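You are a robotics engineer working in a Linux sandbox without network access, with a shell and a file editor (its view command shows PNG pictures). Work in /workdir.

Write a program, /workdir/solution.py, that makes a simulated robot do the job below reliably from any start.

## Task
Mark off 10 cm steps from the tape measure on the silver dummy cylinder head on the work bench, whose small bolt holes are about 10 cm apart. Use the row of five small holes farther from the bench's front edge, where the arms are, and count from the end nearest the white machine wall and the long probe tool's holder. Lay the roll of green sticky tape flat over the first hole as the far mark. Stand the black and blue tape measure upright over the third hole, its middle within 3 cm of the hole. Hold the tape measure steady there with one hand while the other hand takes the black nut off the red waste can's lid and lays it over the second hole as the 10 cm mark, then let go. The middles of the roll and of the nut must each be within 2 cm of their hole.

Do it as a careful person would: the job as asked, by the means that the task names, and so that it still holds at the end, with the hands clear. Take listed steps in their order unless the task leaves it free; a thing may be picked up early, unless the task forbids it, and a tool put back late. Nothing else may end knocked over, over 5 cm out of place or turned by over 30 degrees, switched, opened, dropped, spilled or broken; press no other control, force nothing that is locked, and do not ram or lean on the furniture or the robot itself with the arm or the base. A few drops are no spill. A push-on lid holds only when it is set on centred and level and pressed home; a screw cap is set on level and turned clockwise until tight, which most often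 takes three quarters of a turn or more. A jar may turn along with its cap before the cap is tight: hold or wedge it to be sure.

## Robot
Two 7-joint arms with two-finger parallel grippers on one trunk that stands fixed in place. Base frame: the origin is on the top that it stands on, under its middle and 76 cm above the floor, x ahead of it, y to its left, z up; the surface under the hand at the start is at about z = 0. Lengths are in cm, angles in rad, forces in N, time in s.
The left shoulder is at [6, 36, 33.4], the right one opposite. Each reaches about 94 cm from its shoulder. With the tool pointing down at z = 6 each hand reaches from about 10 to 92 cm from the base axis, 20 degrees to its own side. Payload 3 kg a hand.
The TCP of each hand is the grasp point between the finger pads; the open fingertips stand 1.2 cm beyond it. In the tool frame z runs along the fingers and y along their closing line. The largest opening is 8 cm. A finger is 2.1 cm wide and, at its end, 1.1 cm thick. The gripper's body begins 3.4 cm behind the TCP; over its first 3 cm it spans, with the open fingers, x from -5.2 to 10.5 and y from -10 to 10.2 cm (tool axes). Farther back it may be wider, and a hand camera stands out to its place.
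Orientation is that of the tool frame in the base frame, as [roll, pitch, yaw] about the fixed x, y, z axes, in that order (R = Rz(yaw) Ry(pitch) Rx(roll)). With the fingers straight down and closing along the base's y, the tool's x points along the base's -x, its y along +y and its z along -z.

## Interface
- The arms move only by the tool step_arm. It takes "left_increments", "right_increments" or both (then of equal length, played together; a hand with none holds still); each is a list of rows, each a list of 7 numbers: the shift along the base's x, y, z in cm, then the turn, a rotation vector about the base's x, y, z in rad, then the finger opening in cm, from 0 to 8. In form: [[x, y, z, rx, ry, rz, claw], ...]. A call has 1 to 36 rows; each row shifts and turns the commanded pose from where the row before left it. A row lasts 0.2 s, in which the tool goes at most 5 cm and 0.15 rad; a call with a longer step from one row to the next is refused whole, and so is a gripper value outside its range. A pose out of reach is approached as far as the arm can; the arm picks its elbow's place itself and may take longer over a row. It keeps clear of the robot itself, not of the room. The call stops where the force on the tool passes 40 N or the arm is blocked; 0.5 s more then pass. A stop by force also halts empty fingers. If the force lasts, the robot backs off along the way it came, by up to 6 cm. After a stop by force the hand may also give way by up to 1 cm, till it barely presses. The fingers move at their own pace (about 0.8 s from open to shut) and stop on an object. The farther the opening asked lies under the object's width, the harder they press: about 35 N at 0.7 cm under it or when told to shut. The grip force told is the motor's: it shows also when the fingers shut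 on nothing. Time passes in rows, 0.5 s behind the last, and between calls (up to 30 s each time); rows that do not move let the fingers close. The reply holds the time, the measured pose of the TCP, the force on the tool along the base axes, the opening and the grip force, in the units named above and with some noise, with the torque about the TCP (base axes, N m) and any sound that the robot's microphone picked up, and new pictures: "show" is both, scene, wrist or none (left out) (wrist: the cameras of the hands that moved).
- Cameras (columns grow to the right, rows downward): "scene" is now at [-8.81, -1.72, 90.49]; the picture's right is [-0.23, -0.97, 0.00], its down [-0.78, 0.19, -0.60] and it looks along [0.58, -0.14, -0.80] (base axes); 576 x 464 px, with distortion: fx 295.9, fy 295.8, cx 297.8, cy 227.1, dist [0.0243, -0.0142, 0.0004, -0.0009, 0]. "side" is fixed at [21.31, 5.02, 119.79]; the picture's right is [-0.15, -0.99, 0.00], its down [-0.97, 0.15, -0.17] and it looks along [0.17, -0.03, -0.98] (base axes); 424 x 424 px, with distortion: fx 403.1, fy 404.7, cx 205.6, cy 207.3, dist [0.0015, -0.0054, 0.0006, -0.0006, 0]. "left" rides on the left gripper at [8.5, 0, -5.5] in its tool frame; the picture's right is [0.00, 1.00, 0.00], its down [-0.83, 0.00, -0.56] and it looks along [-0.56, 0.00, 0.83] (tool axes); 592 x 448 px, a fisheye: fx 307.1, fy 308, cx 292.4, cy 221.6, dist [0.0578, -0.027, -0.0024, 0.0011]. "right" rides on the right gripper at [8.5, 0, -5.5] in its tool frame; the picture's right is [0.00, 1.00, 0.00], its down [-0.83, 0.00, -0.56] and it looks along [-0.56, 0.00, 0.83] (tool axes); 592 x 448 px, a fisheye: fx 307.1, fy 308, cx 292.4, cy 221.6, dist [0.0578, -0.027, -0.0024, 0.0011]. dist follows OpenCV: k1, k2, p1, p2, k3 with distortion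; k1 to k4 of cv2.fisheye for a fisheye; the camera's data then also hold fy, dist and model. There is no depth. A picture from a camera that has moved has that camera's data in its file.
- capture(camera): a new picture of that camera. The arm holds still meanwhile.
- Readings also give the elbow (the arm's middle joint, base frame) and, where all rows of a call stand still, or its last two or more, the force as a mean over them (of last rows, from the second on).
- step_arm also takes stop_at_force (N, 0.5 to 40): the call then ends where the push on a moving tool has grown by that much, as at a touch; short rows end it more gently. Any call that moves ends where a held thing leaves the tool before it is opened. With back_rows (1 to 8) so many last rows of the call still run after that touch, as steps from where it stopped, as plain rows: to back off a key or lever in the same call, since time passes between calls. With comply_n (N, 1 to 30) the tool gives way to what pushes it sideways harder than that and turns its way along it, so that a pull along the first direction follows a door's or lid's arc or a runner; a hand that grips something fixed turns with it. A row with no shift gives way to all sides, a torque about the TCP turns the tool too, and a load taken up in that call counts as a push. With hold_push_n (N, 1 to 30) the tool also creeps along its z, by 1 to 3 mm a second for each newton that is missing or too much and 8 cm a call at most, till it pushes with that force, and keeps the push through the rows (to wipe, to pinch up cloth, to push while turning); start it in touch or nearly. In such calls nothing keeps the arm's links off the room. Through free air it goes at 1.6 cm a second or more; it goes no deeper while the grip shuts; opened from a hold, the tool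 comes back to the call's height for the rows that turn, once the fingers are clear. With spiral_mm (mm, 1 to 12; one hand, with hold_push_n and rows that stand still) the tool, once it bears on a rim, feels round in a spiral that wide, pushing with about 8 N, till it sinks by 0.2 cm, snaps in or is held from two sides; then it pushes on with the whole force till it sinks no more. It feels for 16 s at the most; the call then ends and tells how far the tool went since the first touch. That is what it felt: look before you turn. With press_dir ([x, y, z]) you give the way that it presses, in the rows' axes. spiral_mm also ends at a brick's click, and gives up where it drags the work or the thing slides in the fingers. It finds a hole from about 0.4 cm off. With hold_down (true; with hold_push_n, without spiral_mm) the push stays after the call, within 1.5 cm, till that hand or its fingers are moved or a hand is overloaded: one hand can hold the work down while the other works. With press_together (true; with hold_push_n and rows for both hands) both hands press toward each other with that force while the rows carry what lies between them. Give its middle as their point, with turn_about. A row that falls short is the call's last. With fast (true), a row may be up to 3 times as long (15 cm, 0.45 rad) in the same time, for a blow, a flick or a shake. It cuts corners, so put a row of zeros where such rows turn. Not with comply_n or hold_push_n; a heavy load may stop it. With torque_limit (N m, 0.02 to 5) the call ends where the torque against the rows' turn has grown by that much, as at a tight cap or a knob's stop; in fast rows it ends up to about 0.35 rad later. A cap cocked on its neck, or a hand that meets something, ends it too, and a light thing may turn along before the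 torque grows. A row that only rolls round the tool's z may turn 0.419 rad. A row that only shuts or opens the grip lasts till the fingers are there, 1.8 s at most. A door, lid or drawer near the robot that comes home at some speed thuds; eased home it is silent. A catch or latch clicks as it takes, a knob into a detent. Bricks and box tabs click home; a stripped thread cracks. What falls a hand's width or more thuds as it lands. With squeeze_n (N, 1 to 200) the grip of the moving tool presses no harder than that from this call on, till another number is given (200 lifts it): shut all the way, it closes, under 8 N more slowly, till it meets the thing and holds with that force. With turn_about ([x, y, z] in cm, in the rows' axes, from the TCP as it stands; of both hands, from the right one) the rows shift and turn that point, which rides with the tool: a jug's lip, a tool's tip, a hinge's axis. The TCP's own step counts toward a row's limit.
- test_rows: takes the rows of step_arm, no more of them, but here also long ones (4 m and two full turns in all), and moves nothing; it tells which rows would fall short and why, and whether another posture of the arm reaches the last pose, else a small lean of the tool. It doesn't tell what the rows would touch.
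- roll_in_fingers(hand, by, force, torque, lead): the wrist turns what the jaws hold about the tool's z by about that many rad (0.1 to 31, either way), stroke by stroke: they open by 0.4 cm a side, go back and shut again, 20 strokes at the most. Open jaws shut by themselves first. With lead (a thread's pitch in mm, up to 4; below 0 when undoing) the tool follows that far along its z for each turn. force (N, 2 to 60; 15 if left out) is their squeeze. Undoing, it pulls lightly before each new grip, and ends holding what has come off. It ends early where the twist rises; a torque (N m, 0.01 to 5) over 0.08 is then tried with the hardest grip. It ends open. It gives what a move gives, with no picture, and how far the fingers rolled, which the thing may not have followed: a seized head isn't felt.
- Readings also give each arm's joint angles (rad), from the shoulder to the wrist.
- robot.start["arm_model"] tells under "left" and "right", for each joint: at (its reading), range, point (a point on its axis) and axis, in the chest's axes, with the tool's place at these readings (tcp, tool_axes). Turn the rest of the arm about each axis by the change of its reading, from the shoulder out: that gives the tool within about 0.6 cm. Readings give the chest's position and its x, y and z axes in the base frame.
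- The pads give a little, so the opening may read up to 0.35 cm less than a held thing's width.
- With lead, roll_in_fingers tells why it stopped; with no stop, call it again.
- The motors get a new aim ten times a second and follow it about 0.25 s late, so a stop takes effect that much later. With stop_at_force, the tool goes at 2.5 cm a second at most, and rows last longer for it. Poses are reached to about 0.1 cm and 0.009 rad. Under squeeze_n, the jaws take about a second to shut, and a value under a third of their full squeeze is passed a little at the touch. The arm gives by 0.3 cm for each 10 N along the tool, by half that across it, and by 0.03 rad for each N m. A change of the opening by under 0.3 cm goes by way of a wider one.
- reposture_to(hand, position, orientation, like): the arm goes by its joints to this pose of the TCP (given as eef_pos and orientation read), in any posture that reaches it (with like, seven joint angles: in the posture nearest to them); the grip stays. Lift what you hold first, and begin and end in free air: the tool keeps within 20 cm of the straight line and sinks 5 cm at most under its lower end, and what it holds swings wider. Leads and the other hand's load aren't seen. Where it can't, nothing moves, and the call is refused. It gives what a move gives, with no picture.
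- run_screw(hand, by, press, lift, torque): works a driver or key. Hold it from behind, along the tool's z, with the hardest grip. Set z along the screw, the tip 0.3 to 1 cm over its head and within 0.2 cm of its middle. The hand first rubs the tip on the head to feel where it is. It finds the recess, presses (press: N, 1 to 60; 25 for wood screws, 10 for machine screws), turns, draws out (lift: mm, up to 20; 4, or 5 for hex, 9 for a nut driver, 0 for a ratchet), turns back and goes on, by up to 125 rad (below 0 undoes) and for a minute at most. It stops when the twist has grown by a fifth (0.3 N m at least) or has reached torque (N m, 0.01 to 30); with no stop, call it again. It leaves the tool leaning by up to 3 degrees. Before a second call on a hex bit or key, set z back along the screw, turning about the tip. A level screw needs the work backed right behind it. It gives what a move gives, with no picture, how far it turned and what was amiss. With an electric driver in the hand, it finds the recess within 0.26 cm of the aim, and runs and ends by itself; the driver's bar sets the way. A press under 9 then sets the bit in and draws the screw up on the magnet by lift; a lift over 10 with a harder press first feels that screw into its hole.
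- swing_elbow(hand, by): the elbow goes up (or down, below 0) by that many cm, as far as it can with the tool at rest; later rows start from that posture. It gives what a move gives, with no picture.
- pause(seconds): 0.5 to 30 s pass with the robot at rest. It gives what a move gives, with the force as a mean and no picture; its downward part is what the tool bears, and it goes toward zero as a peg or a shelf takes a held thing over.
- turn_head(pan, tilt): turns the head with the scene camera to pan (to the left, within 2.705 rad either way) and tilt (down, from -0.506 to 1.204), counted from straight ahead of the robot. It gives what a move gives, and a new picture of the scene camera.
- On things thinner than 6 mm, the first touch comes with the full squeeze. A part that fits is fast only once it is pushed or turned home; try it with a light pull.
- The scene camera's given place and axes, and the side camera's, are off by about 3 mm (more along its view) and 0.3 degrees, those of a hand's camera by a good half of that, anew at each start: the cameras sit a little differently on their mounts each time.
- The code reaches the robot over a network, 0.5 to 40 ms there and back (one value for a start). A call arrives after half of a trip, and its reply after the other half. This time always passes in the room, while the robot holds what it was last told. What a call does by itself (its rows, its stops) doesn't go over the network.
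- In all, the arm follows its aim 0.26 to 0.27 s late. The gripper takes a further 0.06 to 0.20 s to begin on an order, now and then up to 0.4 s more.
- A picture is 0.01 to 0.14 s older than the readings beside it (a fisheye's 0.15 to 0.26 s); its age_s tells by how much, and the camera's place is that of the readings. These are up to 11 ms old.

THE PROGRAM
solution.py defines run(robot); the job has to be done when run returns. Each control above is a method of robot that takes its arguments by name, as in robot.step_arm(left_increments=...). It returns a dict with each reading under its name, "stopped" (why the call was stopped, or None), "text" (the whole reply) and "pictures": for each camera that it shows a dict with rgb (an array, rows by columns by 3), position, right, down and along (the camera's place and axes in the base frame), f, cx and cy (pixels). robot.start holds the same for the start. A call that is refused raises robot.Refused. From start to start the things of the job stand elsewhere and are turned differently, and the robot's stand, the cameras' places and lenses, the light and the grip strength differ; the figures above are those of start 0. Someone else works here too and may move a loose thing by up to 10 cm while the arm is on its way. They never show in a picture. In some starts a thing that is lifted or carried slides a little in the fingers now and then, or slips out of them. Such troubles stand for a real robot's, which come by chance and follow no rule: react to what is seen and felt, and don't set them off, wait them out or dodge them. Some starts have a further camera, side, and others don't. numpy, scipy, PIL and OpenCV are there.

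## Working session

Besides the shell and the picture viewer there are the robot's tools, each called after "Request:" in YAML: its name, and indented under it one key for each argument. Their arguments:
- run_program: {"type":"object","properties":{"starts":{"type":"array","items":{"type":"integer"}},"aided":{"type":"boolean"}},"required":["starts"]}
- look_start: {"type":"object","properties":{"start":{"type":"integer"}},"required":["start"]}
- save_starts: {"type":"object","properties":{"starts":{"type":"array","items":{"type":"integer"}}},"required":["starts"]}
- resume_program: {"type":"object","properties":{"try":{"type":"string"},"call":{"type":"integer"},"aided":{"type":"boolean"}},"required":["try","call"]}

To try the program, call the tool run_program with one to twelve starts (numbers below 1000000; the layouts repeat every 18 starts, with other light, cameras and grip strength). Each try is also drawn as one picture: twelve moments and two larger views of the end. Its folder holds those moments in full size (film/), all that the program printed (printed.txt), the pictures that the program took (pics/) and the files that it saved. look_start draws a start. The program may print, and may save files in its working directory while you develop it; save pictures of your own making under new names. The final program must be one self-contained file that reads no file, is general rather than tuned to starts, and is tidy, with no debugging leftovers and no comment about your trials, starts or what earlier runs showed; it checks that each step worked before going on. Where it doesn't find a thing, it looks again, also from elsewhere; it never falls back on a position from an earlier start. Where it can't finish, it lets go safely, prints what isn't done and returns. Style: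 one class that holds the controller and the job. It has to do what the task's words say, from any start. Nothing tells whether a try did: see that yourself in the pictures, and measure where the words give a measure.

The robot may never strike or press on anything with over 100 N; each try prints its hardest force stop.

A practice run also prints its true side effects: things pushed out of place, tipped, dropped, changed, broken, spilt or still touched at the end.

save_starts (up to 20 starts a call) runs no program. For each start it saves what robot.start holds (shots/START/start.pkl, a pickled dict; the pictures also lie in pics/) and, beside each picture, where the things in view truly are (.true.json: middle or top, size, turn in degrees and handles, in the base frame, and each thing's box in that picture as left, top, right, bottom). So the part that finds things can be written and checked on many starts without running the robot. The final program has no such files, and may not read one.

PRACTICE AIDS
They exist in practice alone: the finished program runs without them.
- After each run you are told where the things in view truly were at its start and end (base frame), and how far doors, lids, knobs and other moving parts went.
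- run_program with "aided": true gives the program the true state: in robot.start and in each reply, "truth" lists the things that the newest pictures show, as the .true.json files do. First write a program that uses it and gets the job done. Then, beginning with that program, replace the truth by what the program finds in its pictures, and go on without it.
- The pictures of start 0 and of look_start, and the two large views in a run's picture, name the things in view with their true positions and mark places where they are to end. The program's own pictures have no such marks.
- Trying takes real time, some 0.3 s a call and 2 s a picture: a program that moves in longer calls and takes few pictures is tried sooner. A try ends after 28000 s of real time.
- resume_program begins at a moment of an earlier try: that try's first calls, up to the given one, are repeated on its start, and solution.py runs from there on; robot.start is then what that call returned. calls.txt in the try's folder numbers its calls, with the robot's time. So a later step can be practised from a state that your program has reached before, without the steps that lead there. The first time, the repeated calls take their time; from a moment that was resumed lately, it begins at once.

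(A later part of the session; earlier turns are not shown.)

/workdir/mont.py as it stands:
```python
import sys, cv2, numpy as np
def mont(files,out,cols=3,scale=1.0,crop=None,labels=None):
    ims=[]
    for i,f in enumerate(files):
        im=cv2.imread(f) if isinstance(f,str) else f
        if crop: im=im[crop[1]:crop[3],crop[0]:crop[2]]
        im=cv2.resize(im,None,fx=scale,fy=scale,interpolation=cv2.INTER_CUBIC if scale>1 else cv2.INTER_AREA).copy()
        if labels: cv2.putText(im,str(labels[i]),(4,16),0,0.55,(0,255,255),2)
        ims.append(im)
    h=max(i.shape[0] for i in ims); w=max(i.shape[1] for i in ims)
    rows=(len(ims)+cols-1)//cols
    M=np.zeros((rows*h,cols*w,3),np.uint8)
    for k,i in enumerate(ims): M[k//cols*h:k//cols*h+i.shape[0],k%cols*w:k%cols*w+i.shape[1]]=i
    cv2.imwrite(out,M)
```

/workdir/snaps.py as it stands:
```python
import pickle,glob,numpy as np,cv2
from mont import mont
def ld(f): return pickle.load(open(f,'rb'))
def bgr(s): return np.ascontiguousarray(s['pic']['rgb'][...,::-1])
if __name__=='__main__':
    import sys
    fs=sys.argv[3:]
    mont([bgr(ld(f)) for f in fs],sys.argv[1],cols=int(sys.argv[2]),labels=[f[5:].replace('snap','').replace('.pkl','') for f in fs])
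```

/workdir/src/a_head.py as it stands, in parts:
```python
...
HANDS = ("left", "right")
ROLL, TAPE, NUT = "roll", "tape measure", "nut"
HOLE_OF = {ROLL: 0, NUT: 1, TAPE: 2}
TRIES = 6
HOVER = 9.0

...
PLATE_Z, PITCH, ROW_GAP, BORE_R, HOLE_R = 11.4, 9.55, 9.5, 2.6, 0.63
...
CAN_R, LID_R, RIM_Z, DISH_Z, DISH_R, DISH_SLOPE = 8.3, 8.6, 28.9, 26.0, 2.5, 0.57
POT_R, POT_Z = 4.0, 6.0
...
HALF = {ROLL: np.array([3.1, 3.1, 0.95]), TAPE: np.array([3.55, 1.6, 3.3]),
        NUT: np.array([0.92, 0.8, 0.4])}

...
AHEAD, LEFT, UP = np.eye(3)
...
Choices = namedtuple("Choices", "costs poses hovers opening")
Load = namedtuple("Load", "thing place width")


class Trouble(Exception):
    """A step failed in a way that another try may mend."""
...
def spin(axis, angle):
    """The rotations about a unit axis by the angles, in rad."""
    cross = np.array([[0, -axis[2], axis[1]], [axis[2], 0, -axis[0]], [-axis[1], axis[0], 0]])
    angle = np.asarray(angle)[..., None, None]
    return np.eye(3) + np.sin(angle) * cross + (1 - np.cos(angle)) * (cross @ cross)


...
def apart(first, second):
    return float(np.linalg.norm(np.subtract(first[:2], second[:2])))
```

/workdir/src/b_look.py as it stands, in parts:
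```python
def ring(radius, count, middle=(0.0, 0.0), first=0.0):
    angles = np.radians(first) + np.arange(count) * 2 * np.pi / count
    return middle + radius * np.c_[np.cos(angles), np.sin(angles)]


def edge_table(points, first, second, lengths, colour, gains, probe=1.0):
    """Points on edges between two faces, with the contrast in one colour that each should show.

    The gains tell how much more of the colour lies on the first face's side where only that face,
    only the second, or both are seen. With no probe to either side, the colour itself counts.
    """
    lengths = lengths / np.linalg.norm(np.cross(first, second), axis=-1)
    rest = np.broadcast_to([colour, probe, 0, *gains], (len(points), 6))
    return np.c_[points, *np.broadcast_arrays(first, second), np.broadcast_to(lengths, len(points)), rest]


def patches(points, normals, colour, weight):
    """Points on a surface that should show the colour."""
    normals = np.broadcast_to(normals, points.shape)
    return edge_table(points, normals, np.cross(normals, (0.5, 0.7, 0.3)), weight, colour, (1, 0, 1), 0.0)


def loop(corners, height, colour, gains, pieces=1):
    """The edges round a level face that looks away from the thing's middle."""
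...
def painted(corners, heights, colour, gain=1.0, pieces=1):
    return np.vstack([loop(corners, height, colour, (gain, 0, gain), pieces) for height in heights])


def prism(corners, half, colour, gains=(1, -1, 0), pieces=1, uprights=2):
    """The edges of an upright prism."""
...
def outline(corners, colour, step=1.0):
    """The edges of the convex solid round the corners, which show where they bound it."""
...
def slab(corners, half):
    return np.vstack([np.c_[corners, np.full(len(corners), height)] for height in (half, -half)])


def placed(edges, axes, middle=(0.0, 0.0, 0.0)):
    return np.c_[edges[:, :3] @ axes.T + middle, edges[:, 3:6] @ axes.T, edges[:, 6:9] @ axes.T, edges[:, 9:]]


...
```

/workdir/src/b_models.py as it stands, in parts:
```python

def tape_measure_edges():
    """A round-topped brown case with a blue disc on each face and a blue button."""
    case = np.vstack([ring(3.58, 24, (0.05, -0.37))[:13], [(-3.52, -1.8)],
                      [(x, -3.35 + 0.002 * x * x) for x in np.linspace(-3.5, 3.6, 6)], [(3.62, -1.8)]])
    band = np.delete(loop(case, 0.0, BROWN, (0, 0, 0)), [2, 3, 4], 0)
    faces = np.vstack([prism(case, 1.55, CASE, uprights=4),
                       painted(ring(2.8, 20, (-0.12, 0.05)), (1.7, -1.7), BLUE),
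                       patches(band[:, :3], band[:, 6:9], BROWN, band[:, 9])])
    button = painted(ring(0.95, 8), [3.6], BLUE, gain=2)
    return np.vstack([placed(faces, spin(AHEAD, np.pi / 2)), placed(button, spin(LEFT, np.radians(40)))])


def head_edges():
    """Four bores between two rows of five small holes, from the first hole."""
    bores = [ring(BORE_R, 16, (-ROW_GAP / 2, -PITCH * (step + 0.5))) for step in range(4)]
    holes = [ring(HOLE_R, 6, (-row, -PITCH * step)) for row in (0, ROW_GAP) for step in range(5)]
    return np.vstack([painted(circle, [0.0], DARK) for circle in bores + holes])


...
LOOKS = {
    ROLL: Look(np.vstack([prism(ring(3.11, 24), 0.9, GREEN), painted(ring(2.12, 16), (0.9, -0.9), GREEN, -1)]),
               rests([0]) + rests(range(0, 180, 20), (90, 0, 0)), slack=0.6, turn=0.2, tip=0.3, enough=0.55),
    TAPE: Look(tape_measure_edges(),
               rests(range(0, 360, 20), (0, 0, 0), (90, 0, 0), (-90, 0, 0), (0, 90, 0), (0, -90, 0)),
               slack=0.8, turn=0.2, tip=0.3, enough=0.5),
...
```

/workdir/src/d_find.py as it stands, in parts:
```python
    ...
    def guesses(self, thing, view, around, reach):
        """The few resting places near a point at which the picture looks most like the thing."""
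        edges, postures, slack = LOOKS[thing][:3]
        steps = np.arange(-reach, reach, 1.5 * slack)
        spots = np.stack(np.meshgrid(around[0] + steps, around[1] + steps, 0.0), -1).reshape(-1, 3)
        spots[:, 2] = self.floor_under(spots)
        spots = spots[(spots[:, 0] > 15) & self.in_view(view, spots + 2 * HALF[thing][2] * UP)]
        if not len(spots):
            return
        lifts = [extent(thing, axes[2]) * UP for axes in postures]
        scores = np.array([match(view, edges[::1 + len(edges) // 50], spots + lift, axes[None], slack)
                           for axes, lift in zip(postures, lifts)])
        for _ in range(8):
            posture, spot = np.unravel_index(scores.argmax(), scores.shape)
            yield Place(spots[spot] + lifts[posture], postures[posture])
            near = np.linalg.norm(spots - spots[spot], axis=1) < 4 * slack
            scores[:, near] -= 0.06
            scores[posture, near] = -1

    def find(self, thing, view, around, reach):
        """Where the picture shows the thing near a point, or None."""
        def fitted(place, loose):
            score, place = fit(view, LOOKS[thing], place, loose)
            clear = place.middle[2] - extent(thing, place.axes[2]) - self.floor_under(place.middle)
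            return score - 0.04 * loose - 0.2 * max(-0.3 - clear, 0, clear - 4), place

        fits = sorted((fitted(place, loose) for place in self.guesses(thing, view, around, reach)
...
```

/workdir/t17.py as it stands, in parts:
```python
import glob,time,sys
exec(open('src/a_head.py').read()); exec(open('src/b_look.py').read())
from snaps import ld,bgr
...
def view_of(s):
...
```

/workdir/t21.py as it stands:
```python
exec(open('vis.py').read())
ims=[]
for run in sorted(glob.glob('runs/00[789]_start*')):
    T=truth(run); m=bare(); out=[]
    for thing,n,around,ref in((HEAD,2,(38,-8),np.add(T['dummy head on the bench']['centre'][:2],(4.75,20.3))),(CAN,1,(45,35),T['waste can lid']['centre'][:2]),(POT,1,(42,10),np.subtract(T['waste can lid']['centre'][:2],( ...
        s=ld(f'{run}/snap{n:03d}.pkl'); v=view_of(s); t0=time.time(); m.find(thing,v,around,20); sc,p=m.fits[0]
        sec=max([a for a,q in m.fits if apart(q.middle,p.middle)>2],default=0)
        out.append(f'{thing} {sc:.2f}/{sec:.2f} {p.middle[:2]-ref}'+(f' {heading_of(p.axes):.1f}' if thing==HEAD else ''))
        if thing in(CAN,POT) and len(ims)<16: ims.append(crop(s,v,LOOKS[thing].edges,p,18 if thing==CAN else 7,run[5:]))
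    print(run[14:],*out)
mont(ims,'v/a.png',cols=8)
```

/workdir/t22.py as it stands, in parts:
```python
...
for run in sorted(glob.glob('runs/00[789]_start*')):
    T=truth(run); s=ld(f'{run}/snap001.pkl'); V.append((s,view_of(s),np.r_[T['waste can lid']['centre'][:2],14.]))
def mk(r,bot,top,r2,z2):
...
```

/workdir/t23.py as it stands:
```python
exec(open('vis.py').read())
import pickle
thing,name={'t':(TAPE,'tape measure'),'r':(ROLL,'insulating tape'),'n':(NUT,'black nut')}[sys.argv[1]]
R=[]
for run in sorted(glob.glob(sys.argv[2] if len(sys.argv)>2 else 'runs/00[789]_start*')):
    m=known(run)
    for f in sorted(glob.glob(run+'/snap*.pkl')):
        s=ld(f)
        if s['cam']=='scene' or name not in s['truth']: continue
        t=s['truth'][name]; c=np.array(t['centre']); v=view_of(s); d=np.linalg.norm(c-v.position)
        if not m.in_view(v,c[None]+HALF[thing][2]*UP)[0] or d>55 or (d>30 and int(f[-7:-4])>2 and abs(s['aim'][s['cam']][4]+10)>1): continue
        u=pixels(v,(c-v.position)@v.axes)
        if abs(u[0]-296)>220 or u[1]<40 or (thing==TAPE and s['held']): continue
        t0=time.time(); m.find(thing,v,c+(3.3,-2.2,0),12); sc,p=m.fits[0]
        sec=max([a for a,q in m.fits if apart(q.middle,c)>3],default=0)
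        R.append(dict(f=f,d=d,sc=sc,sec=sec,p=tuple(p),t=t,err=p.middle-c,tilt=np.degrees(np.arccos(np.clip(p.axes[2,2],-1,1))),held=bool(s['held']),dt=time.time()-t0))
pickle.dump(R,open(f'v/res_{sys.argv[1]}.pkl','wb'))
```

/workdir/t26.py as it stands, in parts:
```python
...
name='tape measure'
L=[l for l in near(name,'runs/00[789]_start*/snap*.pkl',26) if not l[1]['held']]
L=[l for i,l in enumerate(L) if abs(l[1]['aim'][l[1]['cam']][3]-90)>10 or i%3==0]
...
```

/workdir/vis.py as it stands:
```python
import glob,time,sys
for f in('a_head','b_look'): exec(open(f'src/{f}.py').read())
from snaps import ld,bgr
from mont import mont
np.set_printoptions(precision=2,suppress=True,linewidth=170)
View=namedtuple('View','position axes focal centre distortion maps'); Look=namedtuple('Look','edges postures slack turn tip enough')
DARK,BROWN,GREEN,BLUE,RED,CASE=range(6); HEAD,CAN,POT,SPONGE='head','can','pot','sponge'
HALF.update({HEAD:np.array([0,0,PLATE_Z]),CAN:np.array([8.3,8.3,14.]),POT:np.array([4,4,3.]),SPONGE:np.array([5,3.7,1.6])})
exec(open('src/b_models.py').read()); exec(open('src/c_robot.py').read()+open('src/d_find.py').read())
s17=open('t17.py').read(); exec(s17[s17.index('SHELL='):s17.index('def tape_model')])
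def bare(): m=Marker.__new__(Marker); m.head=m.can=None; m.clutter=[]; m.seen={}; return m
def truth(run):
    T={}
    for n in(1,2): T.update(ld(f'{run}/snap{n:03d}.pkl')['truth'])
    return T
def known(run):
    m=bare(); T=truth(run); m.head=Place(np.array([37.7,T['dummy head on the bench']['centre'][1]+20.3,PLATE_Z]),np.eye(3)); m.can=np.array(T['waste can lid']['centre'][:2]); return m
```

View /workdir/start0/pics/000_scene.png

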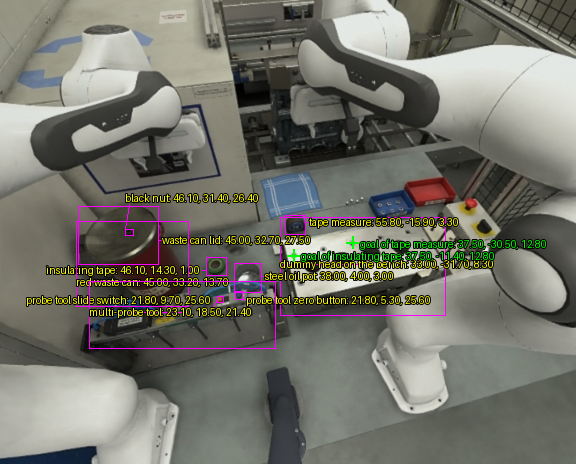

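```bash
cd /workdir && cp -r src src_v3 && python3 - <<'E'
import re
p='src/b_look.py'; s=open(p).read()
s=s.replace("return np.c_[points, *np.broadcast_arrays(first, second), np.broadcast_to(lengths, len(points)), rest]","return np.c_[*np.broadcast_arrays(points, first, second), np.broadcast_to(lengths, len(points)), rest]")
open(p,'w').write(s)
p='src/a_head.py'; s=open(p).read()
s=s.replace('''ROLL, TAPE, NUT = "roll", "tape measure", "nut"
''','''ROLL, TAPE, NUT = "roll", "tape measure", "nut"
HEAD, CAN, POT, SPONGE = "cylinder head", "waste can", "oil pot", "sponge"
DARK, BROWN, GREEN, BLUE, RED, CASE = range(6)
''')
s=s.replace('''        NUT: np.array([0.92, 0.8, 0.4])}''','''        NUT: np.array([0.92, 0.8, 0.4]), HEAD: np.array([0.0, 0.0, PLATE_Z]),
        CAN: np.array([CAN_R, CAN_R, 14.0]), POT: np.array([4.0, 4.0, 3.0]),
        SPONGE: np.array([5.0, 3.7, 1.6])}''')
s=s.replace('''Load = namedtuple("Load", "thing place width")
''','''Load = namedtuple("Load", "thing place width")
View = namedtuple("View", "position axes focal centre distortion maps")
Look = namedtuple("Look", "edges postures slack turn tip enough")
''')
open(p,'w').write(s)
p='vis.py'; s=open(p).read()
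s='\n'.join(l for l in s.split('\n') if not l.startswith(('View=','DARK,','HALF.update')))
open(p,'w').write(s)
E
export OMP_NUM_THREADS=1; time timeout 560 python3 t26.py
```

```text
43
227
{'cx': 0.04, 'cz': -0.31, 'R': 3.52, 'front': 3.6, 'back': -3.51, 'base': -3.36, 'th': 1.41, 'dx': -0.11, 'dz': 0.12, 'dr': 2.84, 'dh': 1.74, 'hr': 2.69, 'hh': 1.85, 'ba': 39.82, 'br': 3.63, 'bs': 0.98} 0.8056286338394316
{'cx': 0.05, 'cz': -0.31, 'R': 3.54, 'front': 3.6, 'back': -3.47, 'base': -3.36, 'th': 1.42, 'dx': -0.11, 'dz': 0.11, 'dr': 2.86, 'dh': 1.74, 'hr': 2.64, 'hh': 1.85, 'ba': 39.95, 'br': 3.62, 'bs': 1.01} 0.8466638996449359
{'cx': 0.06, 'cz': -0.3, 'R': 3.55, 'front': 3.59, 'back': -3.42, 'base': -3.39, 'th': 1.4, 'dx': -0.12, 'dz': 0.12, 'dr': 2.86, 'dh': 1.74, 'hr': 2.61, 'hh': 1.86, 'ba': 39.85, 'br': 3.62, 'bs': 1.01} 0.8494910527707585
real	1m27.858s
user	1m27.264s
sys	0m0.567s
```

```bash
cd /workdir && python3 - <<'E'
p='src/b_models.py'; s=open(p).read()
a=s.index('def tape_measure_edges'); b=s.index('def head_edges')
s=s[:a]+'''def tape_measure_edges():
    """A round-topped brown case with a blue disc on each face and a blue button."""
    case = np.vstack([ring(3.55, 20, (0.06, -0.3))[:11], [(-3.45, -3.37), (3.6, -3.37)]])
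    band = np.delete(loop(case, 0.0, BROWN, (0, 0, 0)), [2, 3], 0)
    solid = np.vstack([slab(case, 1.41), slab(ring(2.62, 10, (-0.12, 0.12)), 1.85)])
    faces = np.vstack([outline(solid, CASE, step=1.5),
                       painted(ring(2.86, 20, (-0.12, 0.12)), (1.74, -1.74), BLUE),
                       patches(band[:, :3], band[:, 6:9], BROWN, band[:, 9] / 2)])
    button = painted(ring(1.0, 8), [3.62], BLUE, gain=2)
    return np.vstack([placed(faces, spin(AHEAD, np.pi / 2)), placed(button, spin(LEFT, np.radians(40)))])


'''+s[b:]
s=s.replace("(0, 0, 0), (90, 0, 0), (-90, 0, 0), (0, 90, 0), (0, -90, 0))","(0, 0, 0), (90, 0, 0), (-90, 0, 0))")
open(p,'w').write(s)
p='src/d_find.py'; s=open(p).read()
s=s.replace('''            return score - 0.04 * loose - 0.2 * max(-0.3 - clear, 0, clear - 4), place
''','''            score -= 0.04 * loose + 0.2 * max(-0.3 - clear, 0, clear - 4)
            if thing == TAPE:
                score -= 0.15 * abs(place.axes[2, 0]) + 0.03 * (1 - place.axes[2, 2])
            return score, place
''')
s=s.replace("edges[::1 + len(edges) // 50]","edges[::1 + len(edges) // 80]")
open(p,'w').write(s)
E
export OMP_NUM_THREADS=1; (timeout 1500 python3 t23.py t > v/t23.log 2>&1; python3 t24.py t 60 >> v/t23.log 2>&1) &
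OMP_NUM_THREADS=1 timeout 560 python3 t21.py
```

```text
0 cylinder head 0.97/0.78 [-0.13 -0.06] -0.2 waste can 0.47/0.09 [ 0.2  -0.07] oil pot 0.35/0.20 [ 0.06 -0.32] sponge 0.59/0.22 [ 0.41 -0.12]
1 cylinder head 0.95/0.77 [-0.2   0.16] 0.0 waste can 0.50/0.11 [-0.22 -0.34] oil pot 0.45/0.21 [-0.32 -0.13] sponge 0.56/0.25 [-0.67 -0.09]
2 cylinder head 0.97/0.75 [-0.06 -0.03] 0.1 waste can 0.64/0.17 [-0.01  0.21] oil pot 0.37/0.19 [-0.44  0.37] sponge 0.51/0.39 [0.16 0.38]
3 cylinder head 0.97/0.79 [ 0.15 -0.15] -0.0 waste can 0.60/0.17 [-0.31 -0.19] oil pot 0.38/0.18 [-0.48 -0.15] sponge 0.58/0.22 [-0.13 -0.08]
4 cylinder head 0.97/0.75 [ 0.18 -0.12] -0.2 waste can 0.64/0.17 [-0.12 -0.2 ] oil pot 0.39/0.19 [-0.4  -0.02] sponge 0.54/0.24 [ 0.08 -0.15]
5 cylinder head 0.97/0.78 [-0.15 -0.2 ] 0.0 waste can 0.55/0.11 [ 0.15 -0.08] oil pot 0.40/0.15 [-0.21 -0.01] sponge 0.56/0.38 [-0.48  0.  ]
6 cylinder head 0.97/0.78 [ 0.15 -0.02] -0.1 waste can 0.49/0.15 [-0.02 -0.26] oil pot 0.27/0.17 [-0.19 -0.2 ] sponge 0.56/0.22 [ 0.23 -0.12]
7 cylinder head 0.97/0.78 [0.28 0.06] -0.1 waste can 0.58/0.09 [ 0.12 -0.37] oil pot 0.49/0.18 [ 0.01 -0.17] sponge 0.57/0.38 [ 0.4  -0.12]
8 cylinder head 0.96/0.77 [0.05 0.14] -0.2 waste can 0.60/0.16 [ 0.17 -0.43] oil pot 0.52/0.17 [-0.02 -0.22] sponge 0.56/0.26 [ 0.43 -0.17]
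9 cylinder head 0.97/0.79 [ 0.31 -0.03] -0.1 waste can 0.51/0.09 [-0.05 -0.08] oil pot 0.49/0.20 [-0.3  -0.24] sponge 0.59/0.22 [ 0.   -0.05]
10 cylinder head 0.96/0.75 [-0.14  0.13] 0.1 waste can 0.65/0.16 [ 0.07 -0.25] oil pot 0.50/0.20 [-0.14  0.04] sponge 0.55/0.23 [-0.42 -0.17]
11 cylinder head 0.96/0.78 [-0.06  0.11] 0.1 waste can 0.55/0.12 [-0.24 -0.11] oil pot 0.36/0.17 [-0.5   0.09] sponge 0.56/0.23 [-0.75 -0.03]
12 cylinder head 0.88/0.71 [-0.35  0.16] 0.1 waste can 0.65/0.18 [-0.11 -0.39] oil pot 0.51/0.21 [-0.34 -0.02] sponge 0.55/0.24 [ 0.13 -0.07]
13 cylinder head 0.96/0.78 [ 0.09 -0.06] -0.1 waste can 0.63/0.16 [ 0.11 -0.21] oil pot 0.36/0.17 [-0.01 -0.12] sponge 0.58/0.22 [ 0.34 -0.09]
14 cylinder head 0.97/0.78 [-0.17 -0.15] 0.1 waste can 0.54/0.10 [-0.1  -0.36] oil pot 0.44/0.19 [-0.16 -0.29] sponge 0.57/0.21 [ 0.2  -0.19]
15 cylinder head 0.95/0.77 [-0.22 -0.1 ] 0.0 waste can 0.53/0.12 [-0.12 -0.27] oil pot 0.34/0.19 [-0.3   0.05] sponge 0.55/0.20 [0.2  0.08]
16 cylinder head 0.97/0.78 [-0.08 -0.22] 0.1 waste can 0.55/0.10 [ 0.2  -0.44] oil pot 0.39/0.18 [ 0.08 -0.04] sponge 0.54/0.39 [-0.21 -0.26]
17 cylinder head 0.90/0.76 [-0.26 -0.12] -0.2 waste can 0.55/0.10 [-0.24  0.06] oil pot 0.42/0.23 [-0.28  0.31] sponge 0.57/0.21 [0.12 0.38]
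```

View /workdir/v/a.png

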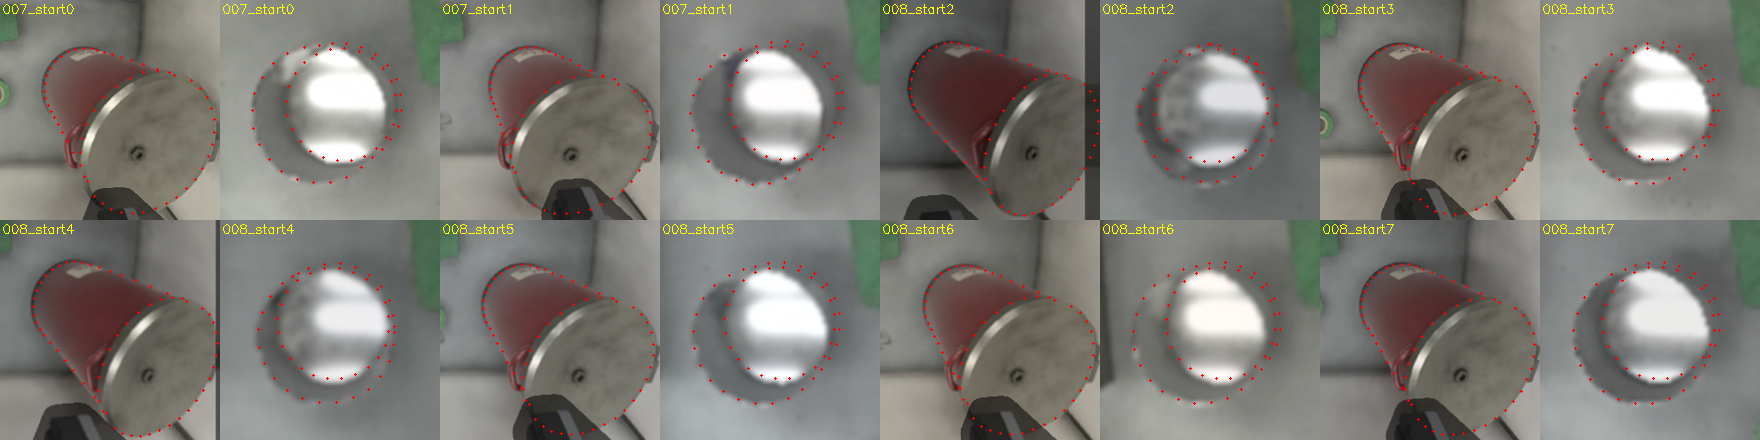

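```bash
cd /workdir && cat > t27.py <<'E'
exec(open('vis.py').read())
V=[]
for run in sorted(glob.glob('runs/00[789]_start*')):
    T=truth(run); V.append((view_of(ld(f'{run}/snap001.pkl')),np.subtract(T['waste can lid']['centre'][:2],(7,28.7)),known(run)))
for r,g,pr in((3.7,1,1),(3.5,3,1),(3.3,3,1),(3.3,3,3),(3.3,6,4)):
    fl=placed(painted(ring(r,24),[0.0],DARK,-g),np.eye(3),-2.8*UP); fl[:,11]=1
    LOOKS[POT]=LOOKS[POT]._replace(edges=np.vstack([prism(ring(POT_R,24),3.0,DARK),fl]),slack=0.6*pr**.5)
    S=[]
    for v,ref,m in V:
        m.find(POT,v,(42,10),20); sc,p=m.fits[0]; S.append((sc,max([a for a,q in m.fits if apart(q.middle,p.middle)>2],default=0),*(p.middle[:2]-ref)))
    S=np.array(S); print(r,g,pr,S.min(0),S.max(0),np.median(S,0))
E
OMP_NUM_THREADS=1 timeout 560 python3 t27.py
```

```text
3.7 1 1 [ 0.27  0.17 -0.5  -0.32] [0.52 0.23 0.08 0.37] [ 0.4   0.19 -0.24 -0.08]
3.5 3 1 [ 0.4   0.21 -0.37 -0.39] [0.63 0.27 0.29 0.38] [ 0.54  0.25 -0.12 -0.19]
3.3 3 1 [ 0.35  0.22 -0.37 -0.58] [0.56 0.31 0.44 0.42] [ 0.46  0.28  0.02 -0.21]
3.3 3 3 [ 0.35  0.22 -0.37 -0.57] [0.56 0.31 0.44 0.43] [ 0.46  0.24  0.02 -0.2 ]
3.3 6 4 [ 0.4   0.27 -0.27 -0.59] [0.63 0.38 0.45 0.41] [ 0.54  0.35  0.11 -0.22]
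```

```bash
cd /workdir && cat v/t23.log; grep -h "g[23][0-9]\." runs/008_start*/log.txt | awk '{for(i=1;i<=NF;i++) if($i ~ /^w[0-9]/) print substr($i,1,4)}' | sort | uniq -c; grep -h -i "slip\|left the\|leaves" runs/008_start*/log.txt | cut -c1-330 | head
```

```text
      4 w0.0
     34 w1.5
     23 w3.1
     21 w3.2
     17 w5.9
     13 w6.0
     14 w6.1
  t152.1 left [42.1, 16.22, 34.08, -76.92, 3.72, 0.02] w0.02 g25.7 F[0.0, -0.8, -0.4] M[0.02, 0.01, -0.02] q [-0.0, -0.5, 0.5, 2.5, 0.3, 1.1, -1.1] stopped in row 21 (left hand): the held thing left the tool; the commanded pose is now the measured one ['heard: thud']
  t38.5 right [47.18, 4.72, 19.78, -20.15, 20.11, 0.46] w0.0 g28.2 F[-0.3, 0.1, -0.5] M[0.02, -0.02, -0.02] q [0.4, 0.3, 0.5, 2.2, -0.7, 0.7, 1.7] stopped in row 19 (right hand): the held thing left the tool; the commanded pose is now the measured one ['heard: thud']
  t37.8 right [50.08, 15.2, 13.04, 89.99, 0.29, -0.26] w0.0 g15.5 F[0.7, 0.6, 2.3] M[-0.05, -0.02, -0.02] q [0.4, 0.7, 0.5, 1.7, -0.4, 0.9, -0.5] stopped in row 8 (right hand): the held thing left the tool; the commanded pose is now the measured one []
  t77.9 right [50.1, 15.05, 3.81, 79.9, -0.11, -0.21] w0.0 g16.4 F[0.9, 0.6, -0.1] M[0.02, -0.04, 0.02] q [0.5, 0.9, 0.4, 1.7, -0.5, 0.7, -0.3] stopped in row 7 (right hand): the held thing left the tool; the commanded pose is now the measured one []
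  t34.5 right [53.97, 7.74, 3.94, -20.2, 0.11, -0.02] w0.01 g22.9 F[1.0, -0.6, 0.3] M[0.02, 0.01, -0.03] q [0.4, 0.8, 0.4, 1.8, -0.4, 0.7, 1.4] stopped in row 7 (right hand): the held thing left the tool; the commanded pose is now the measured one []
  t80.6 right [41.12, -26.24, 18.64, 90.27, 0.0, -0.26] w0.0 g15.1 F[0.2, -0.3, 0.3] M[0.01, -0.02, 0.02] q [-0.2, -0.3, 0.6, 2.8, 0.3, 0.6, -1.5] stopped in row 23 (right hand): the held thing left the tool; the commanded pose is now the measured one []
  t167.0 left [42.61, 9.43, 33.93, -77.61, 7.91, 0.02] w0.0 g25.8 F[-0.2, -0.1, -0.2] M[0.01, -0.02, 0.02] q [0.0, -0.4, 0.5, 2.4, 0.4, 1.0, -1.0] stopped in row 23 (left hand): the held thing left the tool; the commanded pose is now the measured one ['heard: thud, thud']
```

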